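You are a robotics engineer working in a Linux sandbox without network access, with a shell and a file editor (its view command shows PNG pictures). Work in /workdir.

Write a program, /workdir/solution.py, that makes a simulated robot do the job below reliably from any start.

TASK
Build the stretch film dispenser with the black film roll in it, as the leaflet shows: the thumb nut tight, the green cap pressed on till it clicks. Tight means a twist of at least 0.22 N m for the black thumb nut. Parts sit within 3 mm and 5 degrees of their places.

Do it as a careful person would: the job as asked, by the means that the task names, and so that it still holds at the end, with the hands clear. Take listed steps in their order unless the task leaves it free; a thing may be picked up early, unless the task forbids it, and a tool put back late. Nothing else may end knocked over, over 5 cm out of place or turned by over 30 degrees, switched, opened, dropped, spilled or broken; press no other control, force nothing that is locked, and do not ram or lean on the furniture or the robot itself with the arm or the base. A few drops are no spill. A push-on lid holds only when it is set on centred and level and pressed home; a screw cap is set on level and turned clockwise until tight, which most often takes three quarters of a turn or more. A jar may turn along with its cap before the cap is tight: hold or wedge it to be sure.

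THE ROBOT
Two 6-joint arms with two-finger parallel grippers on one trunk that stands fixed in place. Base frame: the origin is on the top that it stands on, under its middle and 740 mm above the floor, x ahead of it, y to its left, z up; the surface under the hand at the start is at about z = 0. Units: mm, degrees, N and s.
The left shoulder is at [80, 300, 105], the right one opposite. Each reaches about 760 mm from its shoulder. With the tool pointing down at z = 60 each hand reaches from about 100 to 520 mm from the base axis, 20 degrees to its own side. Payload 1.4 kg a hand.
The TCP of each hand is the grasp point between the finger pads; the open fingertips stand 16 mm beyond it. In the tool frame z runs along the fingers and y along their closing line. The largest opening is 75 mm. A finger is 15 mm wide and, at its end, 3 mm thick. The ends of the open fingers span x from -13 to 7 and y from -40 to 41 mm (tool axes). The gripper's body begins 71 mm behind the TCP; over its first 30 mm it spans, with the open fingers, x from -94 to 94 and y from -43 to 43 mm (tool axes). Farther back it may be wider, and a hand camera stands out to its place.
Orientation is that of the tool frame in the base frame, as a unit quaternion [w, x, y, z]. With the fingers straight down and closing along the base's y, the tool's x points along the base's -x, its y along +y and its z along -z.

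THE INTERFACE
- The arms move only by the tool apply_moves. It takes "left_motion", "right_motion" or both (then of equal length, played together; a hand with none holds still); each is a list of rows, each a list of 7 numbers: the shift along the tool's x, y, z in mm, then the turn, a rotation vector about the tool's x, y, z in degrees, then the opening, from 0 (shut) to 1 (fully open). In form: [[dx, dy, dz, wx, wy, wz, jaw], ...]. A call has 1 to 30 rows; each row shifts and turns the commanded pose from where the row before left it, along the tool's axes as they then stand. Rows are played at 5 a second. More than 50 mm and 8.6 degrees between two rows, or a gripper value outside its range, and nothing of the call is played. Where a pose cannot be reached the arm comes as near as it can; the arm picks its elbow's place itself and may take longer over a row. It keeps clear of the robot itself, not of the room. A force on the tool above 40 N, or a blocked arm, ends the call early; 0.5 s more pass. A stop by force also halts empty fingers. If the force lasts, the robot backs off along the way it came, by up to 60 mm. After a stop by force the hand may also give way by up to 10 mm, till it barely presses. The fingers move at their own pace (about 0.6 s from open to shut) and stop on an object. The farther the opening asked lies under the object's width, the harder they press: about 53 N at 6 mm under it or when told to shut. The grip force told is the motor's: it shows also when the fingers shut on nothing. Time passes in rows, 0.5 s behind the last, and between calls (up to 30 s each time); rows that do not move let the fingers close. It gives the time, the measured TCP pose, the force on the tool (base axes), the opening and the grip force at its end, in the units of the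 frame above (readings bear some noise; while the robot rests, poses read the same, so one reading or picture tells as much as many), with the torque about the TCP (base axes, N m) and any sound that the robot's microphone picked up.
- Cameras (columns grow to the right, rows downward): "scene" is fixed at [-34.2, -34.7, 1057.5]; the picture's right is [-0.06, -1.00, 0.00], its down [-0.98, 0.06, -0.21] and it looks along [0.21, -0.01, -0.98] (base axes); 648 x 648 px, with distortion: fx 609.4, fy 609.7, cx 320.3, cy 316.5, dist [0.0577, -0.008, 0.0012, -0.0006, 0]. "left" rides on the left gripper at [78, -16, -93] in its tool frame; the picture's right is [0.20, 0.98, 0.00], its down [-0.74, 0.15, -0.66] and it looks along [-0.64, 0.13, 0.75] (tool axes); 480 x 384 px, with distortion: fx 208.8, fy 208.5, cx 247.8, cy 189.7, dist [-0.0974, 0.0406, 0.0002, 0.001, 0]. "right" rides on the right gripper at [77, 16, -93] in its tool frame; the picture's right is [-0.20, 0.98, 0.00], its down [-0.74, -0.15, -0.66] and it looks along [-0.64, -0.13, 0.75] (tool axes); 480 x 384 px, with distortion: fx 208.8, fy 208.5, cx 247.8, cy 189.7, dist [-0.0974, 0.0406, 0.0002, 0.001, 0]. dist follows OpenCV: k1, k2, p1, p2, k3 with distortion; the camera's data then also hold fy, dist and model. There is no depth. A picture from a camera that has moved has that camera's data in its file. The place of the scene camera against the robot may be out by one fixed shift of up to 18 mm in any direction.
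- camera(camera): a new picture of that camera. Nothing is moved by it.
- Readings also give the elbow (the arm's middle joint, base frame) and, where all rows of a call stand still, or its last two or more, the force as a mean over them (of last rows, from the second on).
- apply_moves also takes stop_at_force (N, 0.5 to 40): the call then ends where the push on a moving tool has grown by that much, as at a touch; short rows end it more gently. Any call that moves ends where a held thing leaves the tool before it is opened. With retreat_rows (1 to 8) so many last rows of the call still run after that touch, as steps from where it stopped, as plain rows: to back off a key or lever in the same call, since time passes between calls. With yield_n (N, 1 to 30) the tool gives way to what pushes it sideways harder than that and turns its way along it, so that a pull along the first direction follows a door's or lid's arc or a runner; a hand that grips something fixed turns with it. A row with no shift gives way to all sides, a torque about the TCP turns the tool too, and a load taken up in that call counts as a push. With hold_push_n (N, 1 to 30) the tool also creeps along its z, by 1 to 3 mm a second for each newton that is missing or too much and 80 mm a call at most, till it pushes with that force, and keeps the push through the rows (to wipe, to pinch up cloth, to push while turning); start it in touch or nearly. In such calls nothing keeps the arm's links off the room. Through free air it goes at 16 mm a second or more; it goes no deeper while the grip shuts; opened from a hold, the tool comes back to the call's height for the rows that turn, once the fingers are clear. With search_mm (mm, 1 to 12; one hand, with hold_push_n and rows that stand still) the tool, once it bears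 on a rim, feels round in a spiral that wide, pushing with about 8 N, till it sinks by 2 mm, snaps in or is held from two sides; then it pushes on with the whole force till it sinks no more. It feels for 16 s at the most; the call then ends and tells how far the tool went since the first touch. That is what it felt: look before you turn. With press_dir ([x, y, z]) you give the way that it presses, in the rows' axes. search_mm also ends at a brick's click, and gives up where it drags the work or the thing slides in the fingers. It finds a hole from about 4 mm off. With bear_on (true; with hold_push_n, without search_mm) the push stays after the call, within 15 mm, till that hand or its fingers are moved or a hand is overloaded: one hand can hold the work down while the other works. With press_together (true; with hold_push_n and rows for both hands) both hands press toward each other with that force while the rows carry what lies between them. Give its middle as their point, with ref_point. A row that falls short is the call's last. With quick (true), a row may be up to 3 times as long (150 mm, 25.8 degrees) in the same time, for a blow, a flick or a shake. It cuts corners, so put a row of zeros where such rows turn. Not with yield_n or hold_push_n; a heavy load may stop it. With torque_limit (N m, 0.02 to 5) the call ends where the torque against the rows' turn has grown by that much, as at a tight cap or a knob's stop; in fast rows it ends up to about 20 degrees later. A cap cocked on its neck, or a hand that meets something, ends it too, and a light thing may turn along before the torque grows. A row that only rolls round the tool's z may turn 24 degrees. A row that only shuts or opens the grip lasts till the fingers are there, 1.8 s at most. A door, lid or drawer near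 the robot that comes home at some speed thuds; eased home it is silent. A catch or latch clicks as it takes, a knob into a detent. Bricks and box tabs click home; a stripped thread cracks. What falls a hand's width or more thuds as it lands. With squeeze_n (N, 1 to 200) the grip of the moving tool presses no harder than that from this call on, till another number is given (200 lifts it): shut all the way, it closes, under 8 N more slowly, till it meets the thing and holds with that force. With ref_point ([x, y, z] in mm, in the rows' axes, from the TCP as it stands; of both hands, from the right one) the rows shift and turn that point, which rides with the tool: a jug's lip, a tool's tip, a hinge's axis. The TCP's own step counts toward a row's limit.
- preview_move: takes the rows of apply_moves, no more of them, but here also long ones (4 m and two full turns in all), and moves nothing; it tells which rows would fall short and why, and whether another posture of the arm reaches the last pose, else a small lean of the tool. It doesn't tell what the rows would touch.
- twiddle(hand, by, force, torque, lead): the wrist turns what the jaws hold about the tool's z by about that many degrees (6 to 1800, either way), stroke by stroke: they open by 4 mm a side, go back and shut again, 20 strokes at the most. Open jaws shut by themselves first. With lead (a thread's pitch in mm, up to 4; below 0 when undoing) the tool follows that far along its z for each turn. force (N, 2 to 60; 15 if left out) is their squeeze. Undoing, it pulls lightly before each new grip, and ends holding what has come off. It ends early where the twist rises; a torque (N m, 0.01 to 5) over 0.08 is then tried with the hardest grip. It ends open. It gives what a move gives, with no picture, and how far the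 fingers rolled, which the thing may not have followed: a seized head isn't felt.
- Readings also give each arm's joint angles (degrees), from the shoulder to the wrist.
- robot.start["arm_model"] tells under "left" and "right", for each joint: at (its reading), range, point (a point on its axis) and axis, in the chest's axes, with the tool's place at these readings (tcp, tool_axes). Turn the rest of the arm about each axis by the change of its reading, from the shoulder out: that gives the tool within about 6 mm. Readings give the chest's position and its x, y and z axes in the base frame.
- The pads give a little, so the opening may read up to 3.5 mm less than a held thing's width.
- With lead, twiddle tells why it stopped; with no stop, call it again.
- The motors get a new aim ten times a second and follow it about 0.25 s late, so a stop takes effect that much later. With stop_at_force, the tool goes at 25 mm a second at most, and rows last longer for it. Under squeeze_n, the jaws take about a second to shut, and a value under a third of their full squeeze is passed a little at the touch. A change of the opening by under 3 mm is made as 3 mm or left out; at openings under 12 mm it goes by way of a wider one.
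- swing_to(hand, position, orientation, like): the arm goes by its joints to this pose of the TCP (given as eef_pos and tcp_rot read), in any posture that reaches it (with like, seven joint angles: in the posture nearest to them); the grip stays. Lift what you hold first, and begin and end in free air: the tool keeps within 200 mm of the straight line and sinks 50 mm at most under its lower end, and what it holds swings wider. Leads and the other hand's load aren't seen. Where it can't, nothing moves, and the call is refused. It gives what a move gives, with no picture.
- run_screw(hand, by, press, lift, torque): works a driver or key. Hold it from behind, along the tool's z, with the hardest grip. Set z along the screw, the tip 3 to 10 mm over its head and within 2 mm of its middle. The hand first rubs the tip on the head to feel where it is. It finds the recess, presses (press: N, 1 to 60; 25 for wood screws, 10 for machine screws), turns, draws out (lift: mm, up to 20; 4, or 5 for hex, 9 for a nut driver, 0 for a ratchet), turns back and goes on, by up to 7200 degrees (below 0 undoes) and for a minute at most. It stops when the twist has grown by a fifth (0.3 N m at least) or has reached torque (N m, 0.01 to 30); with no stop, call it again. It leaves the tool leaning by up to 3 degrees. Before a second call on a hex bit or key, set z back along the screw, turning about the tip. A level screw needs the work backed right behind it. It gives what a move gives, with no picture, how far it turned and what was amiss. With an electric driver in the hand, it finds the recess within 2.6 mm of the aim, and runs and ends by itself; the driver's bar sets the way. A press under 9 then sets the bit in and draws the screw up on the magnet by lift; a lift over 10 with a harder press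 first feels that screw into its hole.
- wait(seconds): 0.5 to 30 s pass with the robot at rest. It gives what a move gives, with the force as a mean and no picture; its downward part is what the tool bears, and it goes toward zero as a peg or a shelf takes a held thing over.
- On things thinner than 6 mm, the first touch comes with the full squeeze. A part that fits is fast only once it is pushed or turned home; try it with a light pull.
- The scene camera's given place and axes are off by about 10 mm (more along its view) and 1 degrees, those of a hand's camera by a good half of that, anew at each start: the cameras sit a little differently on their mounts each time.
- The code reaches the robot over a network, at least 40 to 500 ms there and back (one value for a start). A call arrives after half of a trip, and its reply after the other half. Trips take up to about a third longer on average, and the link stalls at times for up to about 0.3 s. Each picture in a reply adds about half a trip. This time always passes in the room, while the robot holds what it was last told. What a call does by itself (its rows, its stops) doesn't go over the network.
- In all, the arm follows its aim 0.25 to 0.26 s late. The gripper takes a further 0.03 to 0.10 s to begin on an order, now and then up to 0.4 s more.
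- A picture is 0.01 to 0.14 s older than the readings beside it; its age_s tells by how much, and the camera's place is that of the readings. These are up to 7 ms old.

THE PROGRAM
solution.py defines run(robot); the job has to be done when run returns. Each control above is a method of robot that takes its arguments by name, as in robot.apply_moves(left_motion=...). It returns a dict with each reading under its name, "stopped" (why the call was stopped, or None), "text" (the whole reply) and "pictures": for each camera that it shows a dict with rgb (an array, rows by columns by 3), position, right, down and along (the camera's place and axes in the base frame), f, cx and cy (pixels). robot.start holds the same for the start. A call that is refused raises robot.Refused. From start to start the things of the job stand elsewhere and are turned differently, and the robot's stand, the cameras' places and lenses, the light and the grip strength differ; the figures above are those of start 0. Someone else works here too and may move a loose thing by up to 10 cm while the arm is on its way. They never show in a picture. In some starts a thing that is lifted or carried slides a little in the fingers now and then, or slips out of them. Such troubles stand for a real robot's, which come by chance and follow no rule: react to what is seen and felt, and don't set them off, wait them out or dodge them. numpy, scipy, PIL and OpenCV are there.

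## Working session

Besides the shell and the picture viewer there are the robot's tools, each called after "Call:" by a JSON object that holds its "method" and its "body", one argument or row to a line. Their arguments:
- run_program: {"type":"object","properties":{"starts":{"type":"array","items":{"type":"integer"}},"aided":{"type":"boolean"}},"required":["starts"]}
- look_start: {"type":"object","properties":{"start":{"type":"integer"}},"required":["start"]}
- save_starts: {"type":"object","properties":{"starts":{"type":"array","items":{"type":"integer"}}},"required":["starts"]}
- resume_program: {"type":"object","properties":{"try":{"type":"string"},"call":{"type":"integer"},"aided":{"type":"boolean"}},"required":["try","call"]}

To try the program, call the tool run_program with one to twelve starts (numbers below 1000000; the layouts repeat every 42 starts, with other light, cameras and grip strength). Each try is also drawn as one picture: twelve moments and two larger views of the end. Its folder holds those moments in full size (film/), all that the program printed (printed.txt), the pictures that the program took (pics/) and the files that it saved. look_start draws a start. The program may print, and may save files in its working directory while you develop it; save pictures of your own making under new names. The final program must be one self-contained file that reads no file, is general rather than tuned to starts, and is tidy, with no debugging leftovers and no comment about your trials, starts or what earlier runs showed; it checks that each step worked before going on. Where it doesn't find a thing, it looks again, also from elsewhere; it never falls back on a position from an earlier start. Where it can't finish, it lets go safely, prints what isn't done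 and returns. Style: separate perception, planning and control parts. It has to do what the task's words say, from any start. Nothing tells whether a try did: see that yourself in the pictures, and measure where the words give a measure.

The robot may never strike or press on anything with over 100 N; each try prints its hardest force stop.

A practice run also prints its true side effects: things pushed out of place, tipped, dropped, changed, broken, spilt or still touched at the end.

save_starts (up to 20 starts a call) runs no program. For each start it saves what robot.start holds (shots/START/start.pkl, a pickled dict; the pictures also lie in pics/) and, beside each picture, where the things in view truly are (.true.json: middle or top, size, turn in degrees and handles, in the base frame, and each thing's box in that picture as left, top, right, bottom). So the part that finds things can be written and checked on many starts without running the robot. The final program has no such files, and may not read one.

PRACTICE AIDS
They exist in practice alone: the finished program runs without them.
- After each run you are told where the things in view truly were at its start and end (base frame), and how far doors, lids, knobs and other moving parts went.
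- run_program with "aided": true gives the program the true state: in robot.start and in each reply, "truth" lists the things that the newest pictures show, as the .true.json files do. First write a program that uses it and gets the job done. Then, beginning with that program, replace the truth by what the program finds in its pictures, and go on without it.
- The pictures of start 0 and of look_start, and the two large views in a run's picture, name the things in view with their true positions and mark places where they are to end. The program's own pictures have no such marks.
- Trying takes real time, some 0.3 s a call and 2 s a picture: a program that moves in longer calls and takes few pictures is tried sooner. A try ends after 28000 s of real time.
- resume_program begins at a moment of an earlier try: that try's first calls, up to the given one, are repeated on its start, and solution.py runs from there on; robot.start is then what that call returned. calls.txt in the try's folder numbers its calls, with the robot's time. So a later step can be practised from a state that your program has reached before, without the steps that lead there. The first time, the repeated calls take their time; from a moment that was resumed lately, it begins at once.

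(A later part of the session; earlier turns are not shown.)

```bash
cd /workdir; cat src/s2* src/s3*
```

```text
from s1_models import *  # BUILD: drop

# ======================================================================================
# Perception: pictures and the fitting of bodies to them
# ======================================================================================


# What is read of one arm: the tool's pose, the joint angles and the opening.
Stance = namedtuple("Stance", "frame joints gap")


def grown(mask, border):
    return cv2.dilate(mask, cv2.getStructuringElement(cv2.MORPH_ELLIPSE, (2 * border + 1,) * 2))


class View:
    """One picture, its lens, and the camera's pose as told. Points are in the camera's frame."""

    def __init__(self, name, picture, stance):
        self.name, self.stance = name, stance
        self.rgb = np.asarray(picture["rgb"], np.float32)
        self.size = np.array(self.rgb.shape[1::-1])
        self.focal = np.array([picture["f"], picture.get("fy", picture["f"])], float)
        self.centre = np.array([picture["cx"], picture["cy"]], float)
        self.distortion = np.array(picture.get("dist", np.zeros(5)), float)
        axes = np.column_stack([picture["right"], picture["down"], picture["along"]])
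        self.told = pose(picture["position"], Rotation.from_matrix(axes).as_matrix())
        self.covered = np.zeros(self.rgb.shape[:2], np.uint8)
        self.mat, self.shade, self.painted = None, 0.0, {}

    @property
    def open_handed(self):
        return self.name in self.stance and self.stance[self.name].gap > 70

    def project(self, points):
        depth = np.maximum(points[..., 2], 1e-3)
        x, y = np.clip(points[..., 0] / depth, -2, 2), np.clip(points[..., 1] / depth, -2, 2)
        k1, k2, p1, p2, k3 = self.distortion
        r2 = x * x + y * y
        gain = 1 + r2 * (k1 + r2 * (k2 + r2 * k3))
        bent = np.stack([x * gain + 2 * p1 * x * y + p2 * (r2 + 2 * x * x),
                         y * gain + 2 * p2 * x * y + p1 * (r2 + 2 * y * y)], axis=-1)
        return bent * self.focal + self.centre

    def shows(self, pixels, border=3, covered=True):
        """Which pixels lie in the picture and not behind the robot."""
        inside = ((pixels >= border) & (pixels <= self.size - 1 - border)).all(-1)
        return inside & (self.at(self.covered, pixels) == 0) if covered else inside

    def at(self, image, pixels):
        index = np.clip(np.rint(pixels), 0, self.size - 1).astype(int)
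        return image[index[..., 1], index[..., 0]]

    def silhouette(self, hulls=(), spheres=(), border=0):
        """A mask of convex hulls of points and of spheres, grown by some pixels."""
        mask = np.zeros_like(self.covered)
        for hull in hulls:
            points = np.linspace(hull[:, None], hull[None], 4).reshape(-1, 3)
            points = points[points[:, 2] > 5]
            if len(points):
                cv2.fillConvexPoly(mask, cv2.convexHull(np.rint(self.project(points)).astype(np.int32)), 1)
        for *centre, radius in spheres:
            if centre[2] > radius + 50:
                pixel = self.project(np.array(centre)).astype(int).tolist()
                cv2.circle(mask, pixel, int(radius / centre[2] * self.focal[0]), 1, -1)
        return grown(mask, border)

    @cached_property
    def tones(self):
        red, green, blue = np.moveaxis(np.log(cv2.GaussianBlur(self.rgb, (0, 0), 0.7) + 8), -1, 0)
        return np.dstack([red - green, blue - green, green])

    def likeness(self, colour):
        """For each pixel, from 0 to 1, how well it has a colour, which the hand's shade may have darkened."""
        if colour not in self.painted:
            tones, softness = self.tones - self.mat, np.float32([0.06, 0.06, 0.2])
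            windows = np.float32(np.subtract(colour, ((0, 0), (0, 0), (self.shade, 0))))
            inside = [np.minimum(tones - window[:, 0], window[:, 1] - tones) / softness for window in windows]
            self.painted[colour] = np.clip(np.min(inside, axis=-1).max(0) + 0.5, 0, 1)
        return self.painted[colour]

    def sketch(self):
        """A copy that shows nothing but where the colours of the board and of the base are."""
        sketch = copy(self)
        sketch.rgb = 40 + 120 * np.dstack([self.likeness(TAN), 0 * self.covered, self.likeness(BLUE)])
        return sketch

    def outline(self, frame, edges):
        """Pixels of a body's edge samples and their normals toward the inside."""
        points = carry(frame, edges.points)
        pixels = self.project(points)
        along = unit(self.project(points + 0.1 * edges.along @ frame[:3, :3].T) - pixels)
        normals = along[..., ::-1] * (1, -1)
        inward = self.project(points + 0.1 * edges.inward @ frame[:3, :3].T) - pixels
        return pixels, normals * np.where((inward * normals).sum(-1) < 0, -1, 1)[..., None]

    def strengths(self, pixels, normals, tints, reach):
        """Offsets along the normals, and how much of an edge of the wanted tint lies at each."""
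        offsets = np.arange(-reach - 1, reach + 1.01, 0.5)
        total = 0
        for aside in (-1.5, -0.5, 0.5, 1.5):
            places = (pixels + aside * normals[:, ::-1] * (1, -1))[:, None] + offsets[:, None] * normals[:, None]
            places = places.astype(np.float32)
            total = total + cv2.remap(self.rgb, places[..., 0], places[..., 1], cv2.INTER_CUBIC,
                                      borderMode=cv2.BORDER_REPLICATE) / 4
        slope = (total[:, 4:] - total[:, :-4] + total[:, 3:-1] - total[:, 1:-3]) / 3
        slope /= 2 * np.sqrt(np.maximum(total.mean(1, keepdims=True), 0) + 10)
        tinted = np.maximum((slope * tints[:, None]).sum(2), 0)
        return offsets[2:-2], np.where(tints.any(1)[:, None], tinted, np.linalg.norm(slope, axis=2))

    def agreement(self, pixels, normals, edges, shifts):
        """How well edge samples meet the picture's edges when they are all shifted alike, for many shifts."""
        smooth = cv2.GaussianBlur(np.sqrt(self.rgb + 10), (0, 0), 1.3)
        slopes = np.stack([cv2.Sobel(smooth, -1, 1, 0), cv2.Sobel(smooth, -1, 0, 1)], axis=-1) / 8
        total = np.zeros(shifts.shape[:-1])
        for pixel, normal, tint, weight in zip(pixels, normals, edges.tint, edges.weight):
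            across = self.at(slopes, pixel + shifts) @ normal
            total += weight * np.clip(across @ tint if tint.any() else np.linalg.norm(across, axis=-1), -0.2, 0.6)
        return total

    def nearest_edges(self, pixels, normals, tints, spread):
        """For each sample, the offset and the strength of the likeliest edge within about spread pixels."""
        offsets, strength = self.strengths(pixels, normals, tints, int(2 * spread + 2))
        left, middle, right = strength[:, :-2], strength[:, 1:-1], strength[:, 2:]
        peaks = middle * ((middle >= left) & (middle >= right))
        best = (np.sqrt(peaks) * np.exp(-0.5 * (offsets[1:-1] / (1.8 * spread)) ** 2)).argmax(1)
        left, middle, right, peak = (a[np.arange(len(best)), best] for a in (left, middle, right, peaks))
        refined = np.clip(0.25 * (right - left) / np.maximum(2 * middle - left - right, 1e-6), -0.5, 0.5)
        return offsets[1:-1][best] + refined, peak


# The fitted values, their covariance and how well they explain the picture;
# per body, the number of samples that met an edge, and of all its visible samples.
Fit = namedtuple("Fit", "values covariance merit met count")


class Scene:
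    """Bodies to be laid on the edges of one picture.

    place(values) gives the poses of the bodies, then of the blockers, in the camera's frame.
    mean and covariance are what is known of the values beforehand.
    """

    SAMPLE_PIXELS = 5.0
    EDGE_NOISE = 0.55
    FAINT_EDGE = 0.45

    def __init__(self, view, bodies, blockers, place, mean, covariance):
        self.view, self.bodies, self.blockers, self.place = view, bodies, blockers, place
        self.mean, self.covariance = mean, covariance
        self.prior = np.linalg.inv(covariance)

    def visible(self, frames, number):
        """The edge samples of one body that nothing hides, and their pixels and normals."""
        view, body, frame = self.view, self.bodies[number], frames[number]
        eye = inverse(frame)[:3, 3]
        edges = body.edges(eye, self.SAMPLE_PIXELS * np.linalg.norm(eye) / view.focal[0])
        pixels, normals = view.outline(frame, edges)
        points = carry(frame, edges.points)
        keep = view.shows(pixels, covered=not isinstance(body, Fingers)) & (points[:, 2] > 20)
        for other, (blocker, place) in enumerate(zip(self.bodies + self.blockers, frames)):
            if other != number:
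                local = inverse(place)
                margin = 1.5 * np.linalg.norm(local[:3, 3]) / view.focal[0]
                keep &= ~blocker.hides(local[:3, 3], carry(local, points), margin)
        return Edges(*(column[keep] for column in edges)), pixels[keep], normals[keep]

    def samples(self, values):
        """All visible samples: their edges, pixels, normals and bodies, and how their pixels follow the values."""
        frames = self.place(values)
        edges, pixels, normals = zip(*(self.visible(frames, number) for number in range(len(self.bodies))))
        owner = np.concatenate([np.full(len(own), number) for number, own in enumerate(pixels)])
        pixels = np.concatenate(pixels)
        moved = np.array([np.concatenate([carry(frame, own.points) for frame, own in zip(self.place(nudged), edges)])
                          for nudged in values + 0.01 * np.eye(len(values))])
        slopes = 100 * (self.view.project(moved) - pixels).transpose(1, 2, 0)
        return joined(edges), pixels, np.concatenate(normals), owner, slopes

    def refine(self, values, spreads=(2.5, 1.5, 1.0, 0.8)):
        """Moves the values till the samples lie on the nearest edges."""
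        information, merit, met, count = self.prior, 0.0, np.zeros(len(self.bodies)), np.zeros(len(self.bodies))
        for spread in spreads:
            edges, pixels, normals, owner, slopes = self.samples(values)
            if len(pixels) == 0:
                break
            offsets, strength = self.view.nearest_edges(pixels, normals, edges.tint, spread)
            jacobian = (slopes * normals[:, :, None]).sum(1)
            trust = edges.weight * np.minimum(strength / self.FAINT_EDGE, 1) ** 2
            step, pull = np.zeros(len(values)), self.prior @ (self.mean - values)
            for scale in (2.0, 1.2, 0.8, 0.6, 0.5):
                weight = trust / (1 + ((offsets - jacobian @ step) / (scale * spread)) ** 2) / self.EDGE_NOISE ** 2
                information = self.prior + jacobian.T @ (jacobian * weight[:, None])
                step = np.linalg.solve(information, jacobian.T @ (weight * offsets) + pull)
            values = values + step
            misses = np.abs(offsets - jacobian @ step)
            met = np.bincount(owner, edges.weight * (misses < 0.8) * (strength > self.FAINT_EDGE / 2), len(self.bodies))
            count = np.bincount(owner, edges.weight, len(self.bodies))
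            surprise = (values - self.mean) @ self.prior @ (values - self.mean)
            merit = (trust * np.exp(-2 * misses ** 2) - 0.3 * edges.weight).sum() - 0.3 * surprise
        return Fit(values, np.linalg.inv(information), merit, met, count)

    def search(self, leading, spreads=(4.0, 2.5, 1.5, 1.0, 0.8), tries=3):
        """Slides the outline of the leading bodies, or of all, over the picture and refines from the best places."""
        edges, pixels, normals, owner, slopes = self.samples(self.mean)
        slid = owner < (leading or len(self.bodies))
        edges, pixels, normals, slopes = Edges(*(column[slid] for column in edges)), pixels[slid], normals[slid], slopes[slid]
        if len(pixels) < 6:
            return self.refine(self.mean)
        middle = slopes.mean(0)
        doubt = middle @ self.covariance @ middle.T
        reach = np.clip(3 * np.sqrt(np.diag(doubt)), 3, 70).astype(int)
        shifts = np.mgrid[-reach[0]:reach[0] + 1:1.5, -reach[1]:reach[1] + 1:1.5].transpose(1, 2, 0)
        agreement = self.view.agreement(pixels, normals, edges, shifts)
        peaks = np.argwhere(agreement == ndimage.maximum_filter(agreement, 5))
        peaks = sorted(map(tuple, peaks), key=lambda peak: -agreement[peak])[:tries]
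        starts = [self.mean + self.covariance @ middle.T @ np.linalg.solve(doubt, shifts[peak]) for peak in peaks]
        return max((self.refine(start, spreads) for start in starts), key=lambda fit: fit.merit)
from s2_vision import *  # BUILD: drop

# ======================================================================================
# Perception: where the hands, the cameras and the fixtures truly are
# ======================================================================================

SIDES = ("left", "right")


@dataclass(eq=False)
class Placed:
    """A body at a pose.

    Each column of doubt is one standard deviation of that pose, as a twist in the body's own frame.
    support tells, from 0 to 1, how well the pictures bear the pose out.
    """

    body: Body
    frame: np.ndarray
    doubt: np.ndarray = field(default_factory=lambda: np.zeros((6, 0)))
    support: float = 0.0

    @property
    def position(self):
        return self.frame[:3, 3]

    @property
    def axis(self):
        return self.frame[:3, 2]

    @property
    def middle(self):
        return carry(self.frame, (0, 0, self.body.height / 2))

    @property
    def lean(self):
        return angle_between(self.axis, UP)

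    def twists(self, shifts, turns):
        """Columns of doubt for shifts and for turns through the middle, both given as vectors in the base frame."""
        lever, rotation = -self.body.height / 2 * UP, self.frame[:3, :3]
        columns = [np.r_[shift, 0, 0, 0] for shift in shifts @ rotation if shift.any()]
        columns += [np.r_[np.cross(np.radians(angle), lever), angle] for angle in turns @ rotation if angle.any()]
        return np.array(columns).T

    def doubted(self, shifts, turns):
        """The thing with these doubts along the base's axes and about them."""
        return replace(self, doubt=self.twists(np.diag(shifts), np.diag(turns)))

    def seen_from(self, eye):
        """The thing with added doubt in what one picture tells badly: its distance and its lean toward the eye."""
        sight = unit([self.middle - eye])
        return replace(self, doubt=np.c_[self.doubt, self.twists(2 * sight, 2.5 * unit(np.cross(sight, UP)))])

    def upright(self):
        lowest = carry(self.frame, self.body.hull)[:, 2].min()
        return replace(self, frame=pose((*self.middle[:2], lowest), turn(bearing(self.frame[:, 0]) * UP)))

    def flipped(self):
        return replace(self, frame=self.frame @ twist([0, 0, self.body.height, 180, 0, 0]))

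    def aside(self, places):
        """How far places on the bench lie outside the thing's outline."""
        outline = cv2.convexHull(np.float32(np.round(carry(self.frame, self.body.hull)[:, :2], 2)))[:, 0]
        return Prism(outline, -1e6, 1e6).distance(np.insert(np.asarray(places, float)[..., :2], 2, 0, axis=-1))

    def hulls(self, camera, items=None):
        """The corners of the body's solids, or of other items of it, in a camera's frame."""
        frame = inverse(camera) @ self.frame
        return [carry(frame, item.hull()) for item in (self.body.solids if items is None else items)]


class Calibration:
    """A Kalman filter over the errors of the arms and cameras and over the places of the two fixtures.

    An arm's errors are an offset of each joint, the sag of the three pitch joints and a shift of its foot.
    """

    ARM = [1.5, 1.5, 1.5, 2.5, 2.5, 3.0] + [1.5, 0.8, 0.8] + [2.0, 2.0, 3.0]
    HAND_CAMERA = [4, 4, 7, 0.45, 0.45, 0.45]
    PRIOR = {"left arm": ARM, "right arm": ARM, "left": HAND_CAMERA, "right": HAND_CAMERA,
             "scene": [14, 14, 18, 0.9, 0.9, 0.9], BASE.name: [15, 15, 4], BOARD.name: [15, 15, 4]}
    TREMOR = [0.9, 0.9, 0.9, 0.2, 0.2, 0.2]
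    SEAT_TREMOR = [0.15, 0.15, 0.3, 0.05, 0.05, 0.05]
    HAND_MASS_CENTRE = (-44, 0, -110)

    def __init__(self, chains):
        self.chains = chains
        ends = np.cumsum([len(doubts) for doubts in self.PRIOR.values()])
        self.index = {name: np.arange(end - len(doubts), end) for (name, doubts), end in zip(self.PRIOR.items(), ends)}
        self.values = np.zeros(ends[-1])
        self.covariance = np.diag(np.concatenate(list(self.PRIOR.values())) ** 2.0)
        self.fixtures = {}

    def twin(self):
        twin = copy(self)
        twin.values, twin.covariance, twin.fixtures = self.values.copy(), self.covariance.copy(), dict(self.fixtures)
        return twin

    def arm_error(self, side, joints, values=None):
        """The motion that takes the tool from where it is read to where it is."""
        errors = (self.values if values is None else values)[self.index[side + " arm"]]
        read, points, axes = self.chains[side].forward(joints)
        arms = carry(read, self.HAND_MASS_CENTRE) - points[1:4]
        levers = (arms[:, 0] * axes[1:4, 1] - arms[:, 1] * axes[1:4, 0]) / 300
        sag = np.r_[0, errors[6:9] * levers, 0, 0]
        return shifted(self.chains[side].forward(joints + errors[:6] + sag)[0], errors[9:]) @ inverse(read)

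    def tool(self, side, stance):
        return self.arm_error(side, stance[side].joints) @ stance[side].frame

    def reading(self, side, frame):
        """What the tool's pose reads when it truly is at a pose."""
        read = frame
        for _ in range(3):
            read = inverse(self.arm_error(side, self.chains[side].solve(read))) @ frame
        return read

    def seat(self, name, values=None):
        """How a camera sits askew on its mount."""
        return twist((self.values if values is None else values)[self.index[name]])

    def camera(self, view, values=None):
        told = view.told @ self.seat(view.name, values)
        return self.arm_error(view.name, view.stance[view.name].joints, values) @ told if view.name in SIDES else told

    def fixture(self, body, values=None):
        x, y, yaw = (self.values if values is None else values)[self.index[body.name]]
        return self.fixtures[body] @ twist([x, y, 0, 0, 0, yaw])

    def set_fixture(self, body, frame):
        """Starts a fixture's estimate afresh."""
        rows = self.index[body.name]
        self.fixtures[body] = frame
        self.values[rows] = self.covariance[rows] = self.covariance[:, rows] = 0
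        self.loosen(body, self.PRIOR[body.name])

    def loosen(self, body, doubts):
        """Allows for a fixture having been shifted and turned."""
        rows = self.index[body.name]
        self.covariance[rows, rows] += np.square(doubts)

    def cover(self, view, depth=np.inf):
        """Marks where the robot hides things in a picture that lie at some depth."""
        world, hulls, spheres = inverse(self.camera(view)), [], [MAST]
        for side, stance in view.stance.items():
            tool = self.tool(side, view.stance)
            fingers = [carry(world @ tool, hull) for hull in Fingers(stance.gap).hulls()]
            spheres += link_beads(self.chains[side], stance.joints)
            if side != view.name:
                fingers = [hull for hull in fingers if 60 < hull[:, 2].mean() < depth]
                spheres.append(carried_beads(tool, hand_beads(side, round(stance.gap))[1]))
            hulls += fingers
        spheres = carried_beads(world, np.concatenate(spheres) + (0, 0, 0, 6))
        view.covered = view.silhouette(hulls, spheres[spheres[:, 2] < depth + 20], 3 if depth == np.inf else 2)

    def fit(self, view, things=(), blockers=(), fixtures=None, fingers=False, on_base=False):
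        """Sets up the fit of things, fixtures and fingers to one picture. on_base: the things go with the base."""
        fixtures = list(self.fixtures if fixtures is None else fixtures)
        return PictureFit(self, view, list(things), list(blockers), fixtures, fingers, on_base)

    def calibrate(self, views, blockers, needed=None):
        """Learns from pictures of the fixtures, the most telling first. Tells how many show the needed ones."""
        def plain(view):
            return (view.likeness(BLUE) + view.likeness(TAN)).sum() / view.focal[0] ** 2

        pending = sorted(views, key=lambda view: (view.name in SIDES, -plain(view)))
        for least in (0.7, 0.55):
            for view in list(pending):
                self.cover(view)
                fit = self.fit(view, blockers=blockers, fingers=view.open_handed).search_by_colour()
                share, count = fit.support(*(needed or fit.fixtures))
                if share > least and count > 30:
                    self.adopt(fit)
                    pending.remove(view)
        return len(views) - len(pending)

    def adopt(self, fitted):
        """Takes over what a fit tells about the robot and the fixtures."""
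        known, count = fitted.known, len(fitted.known)
        before = self.covariance[np.ix_(known, known)]
        gain = np.linalg.solve(before, self.covariance[known]).T
        self.values += gain @ (fitted.result.values[:count] - self.values[known])
        self.covariance -= gain @ (before - fitted.result.covariance[:count, :count]) @ gain.T


class PictureFit:
    """The fit of one picture. Its unknowns are some of the calibration's, a tremor, and the things' poses."""

    def __init__(self, calibration, view, things, blockers, fixtures, fingers, on_base):
        self.calibration, self.view, self.things, self.fixtures = calibration, view, things, fixtures
        self.blockers = blockers + [Placed(body, calibration.fixture(body))
                                    for body in calibration.fixtures if body not in fixtures]
        self.fingers = [Fingers(view.stance[view.name].gap)] if fingers else []
        self.anchor = calibration.fixture(BASE) if on_base else None
        names = [view.name] + [side + " arm" for side in SIDES if side == view.name] + [body.name for body in fixtures]
        self.known = np.concatenate([calibration.index[name] for name in names])
        ends = len(self.known) + 12 + np.cumsum([0] + [thing.doubt.shape[1] for thing in things])
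        self.own = [np.arange(first, end) for first, end in zip(ends, ends[1:])]
        doubts = np.r_[calibration.TREMOR, calibration.SEAT_TREMOR, np.ones(ends[-1] - ends[0])]
        self.mean = np.r_[calibration.values[self.known], np.zeros(len(doubts))]
        self.covariance = block_diag(calibration.covariance[np.ix_(self.known, self.known)], np.diag(doubts ** 2))
        self.result = None

    def place(self, values):
        """The poses of the things, the fixtures, the fingers and the blockers in the camera's frame."""
        calibration, view = self.calibration, self.view
        state, tremor = calibration.values.copy(), values[len(self.known):]
        state[self.known] = values[:len(self.known)]
        world = carrier = inverse(calibration.camera(view, state) @ twist(tremor[:6]))
        if self.anchor is not None:
            carrier = world @ calibration.fixture(BASE, state) @ inverse(self.anchor)
        seated = view.told @ calibration.seat(view.name, state) @ twist(tremor[6:12])
        return ([carrier @ thing.frame @ twist(thing.doubt @ values[own]) for thing, own in zip(self.things, self.own)]
                + [world @ calibration.fixture(body, state) for body in self.fixtures]
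                + [inverse(seated) @ view.stance[view.name].frame for _ in self.fingers]
                + [carrier @ thing.frame for thing in self.blockers])

    def scene(self, view):
        fitted = [thing.body for thing in self.things] + self.fixtures + self.fingers
        return Scene(view, fitted, [thing.body for thing in self.blockers], self.place, self.mean, self.covariance)

    def search(self, **options):
        self.result = self.scene(self.view).search(len(self.things) or None, **options)
        return self

    def refine(self):
        self.result = self.scene(self.view).refine(self.mean)
        return self

    def search_by_colour(self):
        """Lays the fixtures on their colours first, which works from far off, and then on their edges."""
        rough = self.scene(self.view.sketch()).search(None, spreads=(12.0, 8.0, 5.0, 3.0, 2.0), tries=2)
        self.result = self.scene(self.view).refine(rough.values, (3.0, 2.0, 1.5, 1.0, 0.8))
        return self

    def found(self):
        """The first thing as fitted: set against the base if it goes with that, else against the camera."""
        frames, own, result = self.place(self.result.values), self.own[0], self.result
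        camera = self.calibration.camera(self.view)
        if self.anchor is not None:
            camera = self.calibration.fixture(BASE) @ inverse(frames[len(self.things) + self.fixtures.index(BASE)])
        doubt = self.things[0].doubt @ np.linalg.cholesky(result.covariance[np.ix_(own, own)])
        return Placed(self.things[0].body, camera @ frames[0], doubt, result.met[0] / max(result.count[0], 12))

    def support(self, *fixtures):
        """The share and the number of some fixtures' edge samples that met an edge."""
        rows = [len(self.things) + self.fixtures.index(body) for body in fixtures]
        met = self.result.met[rows].sum()
        return met / max(self.result.count[rows].sum(), 1), met
```

```bash
cd /workdir; cat src/s4* 
```

```text
from s3_calibration import *  # BUILD: drop

# ======================================================================================
# Perception: finding things on the bench
# ======================================================================================


def resting(body, lean=0.0, heading=0.0, ground=0.0):
    """The pose of a body that lies on the ground with its middle over the origin and its axis leaned."""
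    rotation = turn(heading * UP) @ turn([0, lean, 0])
    middle = rotation[:, 2] * body.height / 2
    return pose((-middle[0], -middle[1], ground - (body.hull @ rotation[2]).min()), rotation)


def spun(thing):
    """The thing, and for the nut also the other ways that its corners may point."""
    return [replace(thing, frame=thing.frame @ twist([0, 0, 0, 0, 0, angle]))
            for angle in ((0, 15, 30) if thing.body is NUT else (0,))]


class Chart:
    """The bench from above: the colours of several pictures, laid on level planes."""

    CELL = 3.0
    CELLS = np.mgrid[0:660:CELL, -600:600:CELL].transpose(1, 2, 0)

    def __init__(self, calibration, views, screens=(), focus=None):
        """screens are known things: what lies behind them counts as not seen. focus: the one point of interest."""
        self.views, self.cameras, self.open, self.planes = views, [], [], {}
        for view in views:
            camera = calibration.camera(view)
            calibration.cover(view, np.inf if focus is None else carry(inverse(camera), focus)[2])
            hulls = [hull for thing in screens for hull in thing.hulls(camera)]
            self.cameras.append(camera)
            self.open.append(np.float32((view.covered | view.silhouette(hulls, border=5)) == 0))

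    def share(self, colour, height):
        """For each cell of a plane, the share of the pictures that show a colour there, and their weight."""
        if (colour, height) not in self.planes:
            size = self.CELLS.shape[1::-1]
            coarse = cv2.resize(self.CELLS, None, fx=0.25, fy=0.25, interpolation=cv2.INTER_AREA)
            coarse = np.dstack([coarse, np.full(coarse.shape[:2], height)])
            total = weight = 0
            for view, camera, shown in zip(self.views, self.cameras, self.open):
                points = carry(inverse(camera), coarse)
                distance = np.linalg.norm(points, axis=-1)
                worth = np.maximum(camera[2, 3] - height, 0) / distance * (points[..., 2] > 0.4 * distance)
                worth *= np.minimum(2 * view.focal[0] / distance, 1.2) ** 2
                pixels = cv2.resize(np.float32(view.project(points)), size)
                worth = cv2.resize(np.float32(worth), size) * cv2.remap(shown, pixels, None, cv2.INTER_LINEAR)
                total = total + worth * cv2.remap(view.likeness(colour), pixels, None, cv2.INTER_LINEAR)
                weight = weight + worth
            self.planes[colour, height] = total / (weight + 0.02), weight
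        return self.planes[colour, height]

    def response(self, body, frame, colour):
        """For each cell, how well a body with this pose about it explains a colour: inside it, and none around it."""
        hull = carry(frame, body.hull)
        reach = int(np.abs(hull[:, :2]).max() / self.CELL) + 6
        aside = Placed(body, frame).aside(self.CELL * np.mgrid[-reach:reach + 1, -reach:reach + 1].transpose(1, 2, 0))
        kernels = [np.float32(kernel / kernel.sum()) for kernel in (aside < 0, (aside > 3) & (aside < 13))]
        low, tall, scores = hull[:, 2].min(), np.ptp(hull[:, 2]), []
        for level in (0.6,) if tall < 40 else (0.2, 0.55, 0.85):
            share, weight = self.share(colour, 3 * round((low + level * tall) / 3))
            seen = np.minimum(weight * 10, 1)
            inside, around = (cv2.filter2D(share * seen, -1, kernel) / np.maximum(cv2.filter2D(seen, -1, kernel), 0.6)
                              for kernel in kernels)
            scores.append(inside * (1 - around))
        return np.mean(scores, axis=0)

    def match(self, thing, colour):
        """From 0 to 1, how well a thing's silhouettes match a colour in the pictures."""
        total = weight = 0
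        for view, camera, shown in zip(self.views, self.cameras, self.open):
            distance = np.linalg.norm(camera[:3, 3] - thing.middle)
            slack = int(np.ceil(5 * view.focal[0] / distance))
            inside = view.silhouette(thing.hulls(camera))
            if inside.any():
                marks = thing.body.marks_facing((inverse(thing.frame) @ camera)[:3, 3])
                shown = shown * (view.silhouette(thing.hulls(camera, marks)) == 0)
                x, y, width, height = cv2.boundingRect(grown(inside, 3 * slack + 2))
                window = np.s_[y:y + height, x:x + width]
                inside, seen, likeness = inside[window], shown[window], (view.likeness(colour) * shown)[window]
                around, means = grown(inside, 2 * slack + 1) - grown(inside, 1), []
                for kernel, like in ((inside, likeness), (around, likeness * (1 - view.likeness(MAT)[window]))):
                    sums = [cv2.matchTemplate(np.pad(image, slack), np.float32(kernel), cv2.TM_CCORR) for image in (like, seen)]
                    means.append(sums[0] / np.maximum(sums[1], 5))
                worth = min(2 * view.focal[0] / distance, 1.2) ** 2 * seen[inside > 0].mean() ** 2
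                total += worth * (means[0] * (1 - means[1]) ** 2).max()
                weight += worth
        return total / (weight + 0.03 * len(self.views))

    def find(self, body, colour, rests):
        """The body at its likeliest pose, or None. rests are poses, each with a mask of the cells where it can be."""
        peaks = []
        for frame, allowed in rests:
            if allowed.any():
                response = self.response(body, frame, colour) * allowed
                for cell in np.argwhere((response > 0.12) & (response == ndimage.maximum_filter(response, 11))):
                    peaks.append((response[tuple(cell)], Placed(body, shifted(frame, (*self.CELLS[tuple(cell)], 0)))))
        things = [thing for _, thing in sorted(peaks, key=lambda peak: -peak[0])[:6]]
        things = [replace(thing, support=self.match(thing, colour)) for thing in things]
        return max(things, key=lambda thing: thing.support, default=None)

    def clutter(self, allowed):
        """Points that fill all that stands on the bench and is neither mat nor one of the screens."""
        standing, points = allowed, []
        for height in range(6, 160, 12):
            share, weight = self.share(MAT, height)
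            standing = ndimage.binary_opening(standing & (share < 0.3) & (weight > 0.15), np.ones((3, 3)))
            cells = self.CELLS[::2, ::2][standing[::2, ::2]]
            points.append(np.c_[cells, np.full(len(cells), height)])
        return np.concatenate(points)


# A part as fitted to a picture, and how much speaks for that.
Sighting = namedtuple("Sighting", "evidence thing fit")


class Bench:
    """What is known of the bench: the fixtures, the loose parts, the mounted parts and the clutter."""

    FAINT, HELD, PLAIN, CLEAR, SURE = 0.15, 0.42, 0.5, 0.6, 0.68

    def __init__(self, calibration):
        self.calibration = calibration
        self.mats = {}
        self.loose, self.mounted = {}, {}
        self.clutter = np.empty((0, 3))
        feet = np.array([np.linalg.norm(Chart.CELLS - chain.foot[:2], axis=-1) for chain in calibration.chains.values()])
        self.off_robot = (feet.min(0) > 115) & (np.linalg.norm(Chart.CELLS, axis=-1) > 65)
        self.in_reach = self.off_robot & (feet.min(0) < 600)

    @property
    def base(self):
        return self.calibration.fixture(BASE)

    def fixtures(self):
        return [Placed(body, self.calibration.fixture(body)) for body in self.calibration.fixtures]

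    def stack(self):
        return [Placed(part.body, self.base @ frame) for part, frame in self.mounted.items()]

    def others(self, part=None):
        return self.stack() + [thing for other, thing in self.loose.items() if other is not part]

    def learn_mat(self, views):
        """Takes each camera's colour for the mat from what it shows most on the bench."""
        cells = Chart.CELLS[30:160:4, 80:320:4].reshape(-1, 2)
        samples = {view.name: [] for view in views}
        for view in views:
            self.calibration.cover(view)
            points = carry(inverse(self.calibration.camera(view)), np.c_[cells, np.zeros(len(cells))])
            pixels = view.project(points)
            samples[view.name].append(view.at(view.tones, pixels[view.shows(pixels) & (points[:, 2] > 0)]))
        for name, tones in samples.items():
            tones = np.concatenate(tones)
            for reach in (0.3, 0.1, 0.05):
                tones = tones[np.linalg.norm((tones - np.median(tones, axis=0))[:, :2], axis=1) < reach]
            self.mats[name] = np.median(tones, axis=0)
        for view in views:
            view.mat = self.mats[view.name]

    def find_fixture(self, body, colour, chart):
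        plate = Body(body.name, body.solids[:1])
        found = chart.find(plate, colour, [(resting(plate, 0, yaw), self.in_reach) for yaw in range(-90, 90, 5)])
        if found:
            self.calibration.set_fixture(body, found.frame)
        return found

    def find_fixtures(self, views):
        """Finds the base and the board, and calibrates the arms and the cameras on them."""
        earlier = self.base if BASE in self.calibration.fixtures else None
        if earlier is not None:
            self.calibration.loosen(BASE, (6, 6, 2))
            if self.calibration.calibrate(views, self.stack(), [BASE]) >= 4:
                return True
        chart = Chart(self.calibration, views)
        self.find_fixture(BOARD, TAN, chart)
        if not self.find_fixture(BASE, BLUE, chart):
            return False
        trial = self.calibration.twin()
        trial.calibrate(views, [])
        ways = [trial.fixture(BASE), trial.fixture(BASE) @ resting(BASE, 0, 180)]
        for body, frame in ((body, trial.fixture(body)) for body in trial.fixtures):
            if body is BASE and self.mounted:
                frame = max(ways, key=lambda way: way[:3, 0] @ earlier[:3, 0])
            elif body is BASE:
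                frame = max(ways, key=lambda way: sum(
                    trial.fit(view, [Placed(BASE, way)], fixtures=[]).refine().result.merit for view in views))
            self.calibration.set_fixture(body, frame)
        return self.calibration.calibrate(views, self.stack()) >= 2

    def grounds(self, part, allowed):
        """The heights at which a part may rest, each with the cells where that can be."""
        on = {thing.body: thing.aside(Chart.CELLS) < 0 for thing in self.fixtures()}
        board = on.get(BOARD, np.zeros_like(allowed))
        if part.colour == TAN:
            allowed = allowed & ~ndimage.binary_dilation(board, iterations=3)
        levels = ((0, ~board & ~on[BASE]), (BOARD_TOP, board), (BASE_TOP, on[BASE] | board & part.oblong))
        return [(height, allowed & cells) for height, cells in levels]

    def spot(self, part, chart, allowed):
        """A part's rough pose by its colour, away from the other parts, or None."""
        for other in self.others(part):
            allowed = allowed & (other.aside(Chart.CELLS) > 3)
        grounds, found = self.grounds(part, allowed & self.in_reach), []
        standing = [(0, yaw) for yaw in range(0, 180, 10 if part.oblong else 180)]
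        lying = [(90, yaw) for yaw in range(0, 180, 15) if part.body.height > 1.5 * part.width]
        for turns in (standing, lying):
            rests = [(resting(part.body, *angles, height), cells) for height, cells in grounds for angles in turns]
            if all(thing.support < self.PLAIN for thing in found):
                found += filter(None, [chart.find(part.body, part.colour, rests)])
        return max((thing for thing in found if thing.support > self.FAINT), key=lambda thing: thing.support, default=None)

    def find_parts(self, views):
        """Finds all parts that are not mounted, the large ones first, and then the clutter."""
        chart = Chart(self.calibration, views, self.stack())
        self.loose = {}
        for part in sorted(PARTS, key=lambda part: -part.width * part.body.height):
            found = None if part in self.mounted else self.spot(part, chart, self.in_reach)
            if found:
                self.loose[part] = found
        self.clutter = Chart(self.calibration, views, self.fixtures() + self.others()).clutter(self.off_robot)

    def ground(self, place):
        """The height of what lies under a place."""
        tops = {BASE: BASE_TOP, BOARD: BOARD_TOP}
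        return max([0.0] + [tops[thing.body] for thing in self.fixtures() if thing.aside(place) < 0])

    def fitted(self, chart, part, trials, **options):
        """The best of the fits to a picture that start from some poses of a part; an odd lean counts against one."""
        sightings = []
        for trial in trials:
            fit = self.calibration.fit(chart.views[0], [trial], self.others(part), **options).search(tries=2)
            thing = fit.found()
            thing.support *= 0.7 + 0.3 * np.sqrt(chart.match(thing, part.colour))
            oddness = 0.03 * (thing.lean > 8) + 0.06 * (np.abs(part.body.leans - thing.lean).min() > 8)
            sightings.append(Sighting((thing.support - oddness - 0.45) * fit.result.count[0], thing, fit))
        return max(sightings, key=lambda sighting: sighting.evidence)

    def examine(self, view, part, guess, doubt):
        """A loose part's pose in a close picture, or None. It is sought at the guess first, then in all its rests."""
        chart = Chart(self.calibration, [view], self.stack(), guess.middle)
        loose = (doubt, doubt, 2), (4, 4, 8)
        if guess.lean < 12:
            guess, loose = guess.upright(), ((doubt, doubt, 4 if part.oblong else 1.5), (0, 0, 8 * part.angular))
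        best = self.fitted(chart, part, [trial.doubted(*loose) for trial in spun(guess)], fixtures=[])
        others = []
        if best.thing.support < (self.SURE + 0.04 if doubt > 5 else self.PLAIN):
            rough = self.spot(part, chart, np.linalg.norm(Chart.CELLS - guess.middle[:2], axis=-1) < 130)
            others = self.rests(part, rough) if rough else []
        elif doubt > 5 and not part.reversible:
            others = [trial.doubted((2, 2, 0.5), (2, 2, 8)) for trial in spun(best.thing.flipped())]
        if others:
            other = self.fitted(chart, part, others, fixtures=[])
            best = other if other.evidence > best.evidence + 1 else best
        _, thing, fit = best
        if thing.support < self.PLAIN:
            return None
        if thing.support > self.SURE and thing.lean < 1:
            self.calibration.adopt(fit)
            thing = replace(fit.found(), support=thing.support)
        self.loose[part] = thing.flipped() if part.reversible and thing.lean > 90 else thing
        return self.loose[part]

    def rests(self, part, rough):
        """Poses in which a part might rest at about a place: as seen, on any of its sides, or against a neighbour."""
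        place = (*rough.middle[:2], 0)
        rests = [trial.doubted((5, 5, 1), (0, 0, 8)) for trial in spun(rough)]
        leans = [(lean, 2) for lean in part.body.leans if not (part.oblong or part.reversible and lean > 90)]
        if any(other.aside(place) < part.width / 2 + 10 for other in self.others(part) + self.fixtures()):
            rests.append(rough.doubted((5, 5, 2), (8, 8, 8)))
            leans += [(lean, 12) for lean in (25, 55) if not part.oblong]
        for lean, doubt in leans:
            for heading in range(0, 360, 45 if lean % 180 else 360):
                frame = shifted(resting(part.body, lean, heading, self.ground(place)), place)
                rests.append(Placed(part.body, frame).doubted((5, 5, 1.5), (doubt, doubt, 20)))
        return rests

    def follow_base(self, view, blockers):
        """Corrects the base's place from a picture, and tells whether that shows it."""
        self.calibration.cover(view)
        self.calibration.loosen(BASE, (6, 6, 2))
        for solve in (PictureFit.refine, PictureFit.search_by_colour):
            fit = solve(self.calibration.fit(view, blockers=self.stack() + blockers, on_base=True))
            share, count = fit.support(BASE)
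            if share > 0.5 and count > 20:
                self.calibration.adopt(fit)
                return True
        return False

    def measure(self, views, part, guess):
        """A part's pose against the base from several pictures in turn, or None if none of them shows it."""
        seen = []
        for view in views:
            chart = Chart(self.calibration, [view], focus=guess.middle)
            trials = [guess] if seen else spun(guess)
            _, thing, fit = self.fitted(chart, part, trials, fixtures=[BASE], on_base=True)
            before = self.base
            if thing.support > self.HELD:
                self.calibration.adopt(fit)
                guess = replace(thing, frame=self.base @ inverse(before) @ thing.frame).seen_from(view.told[:3, 3])
                seen.append(thing.support)
        return replace(guess, support=max(seen)) if seen else None
```

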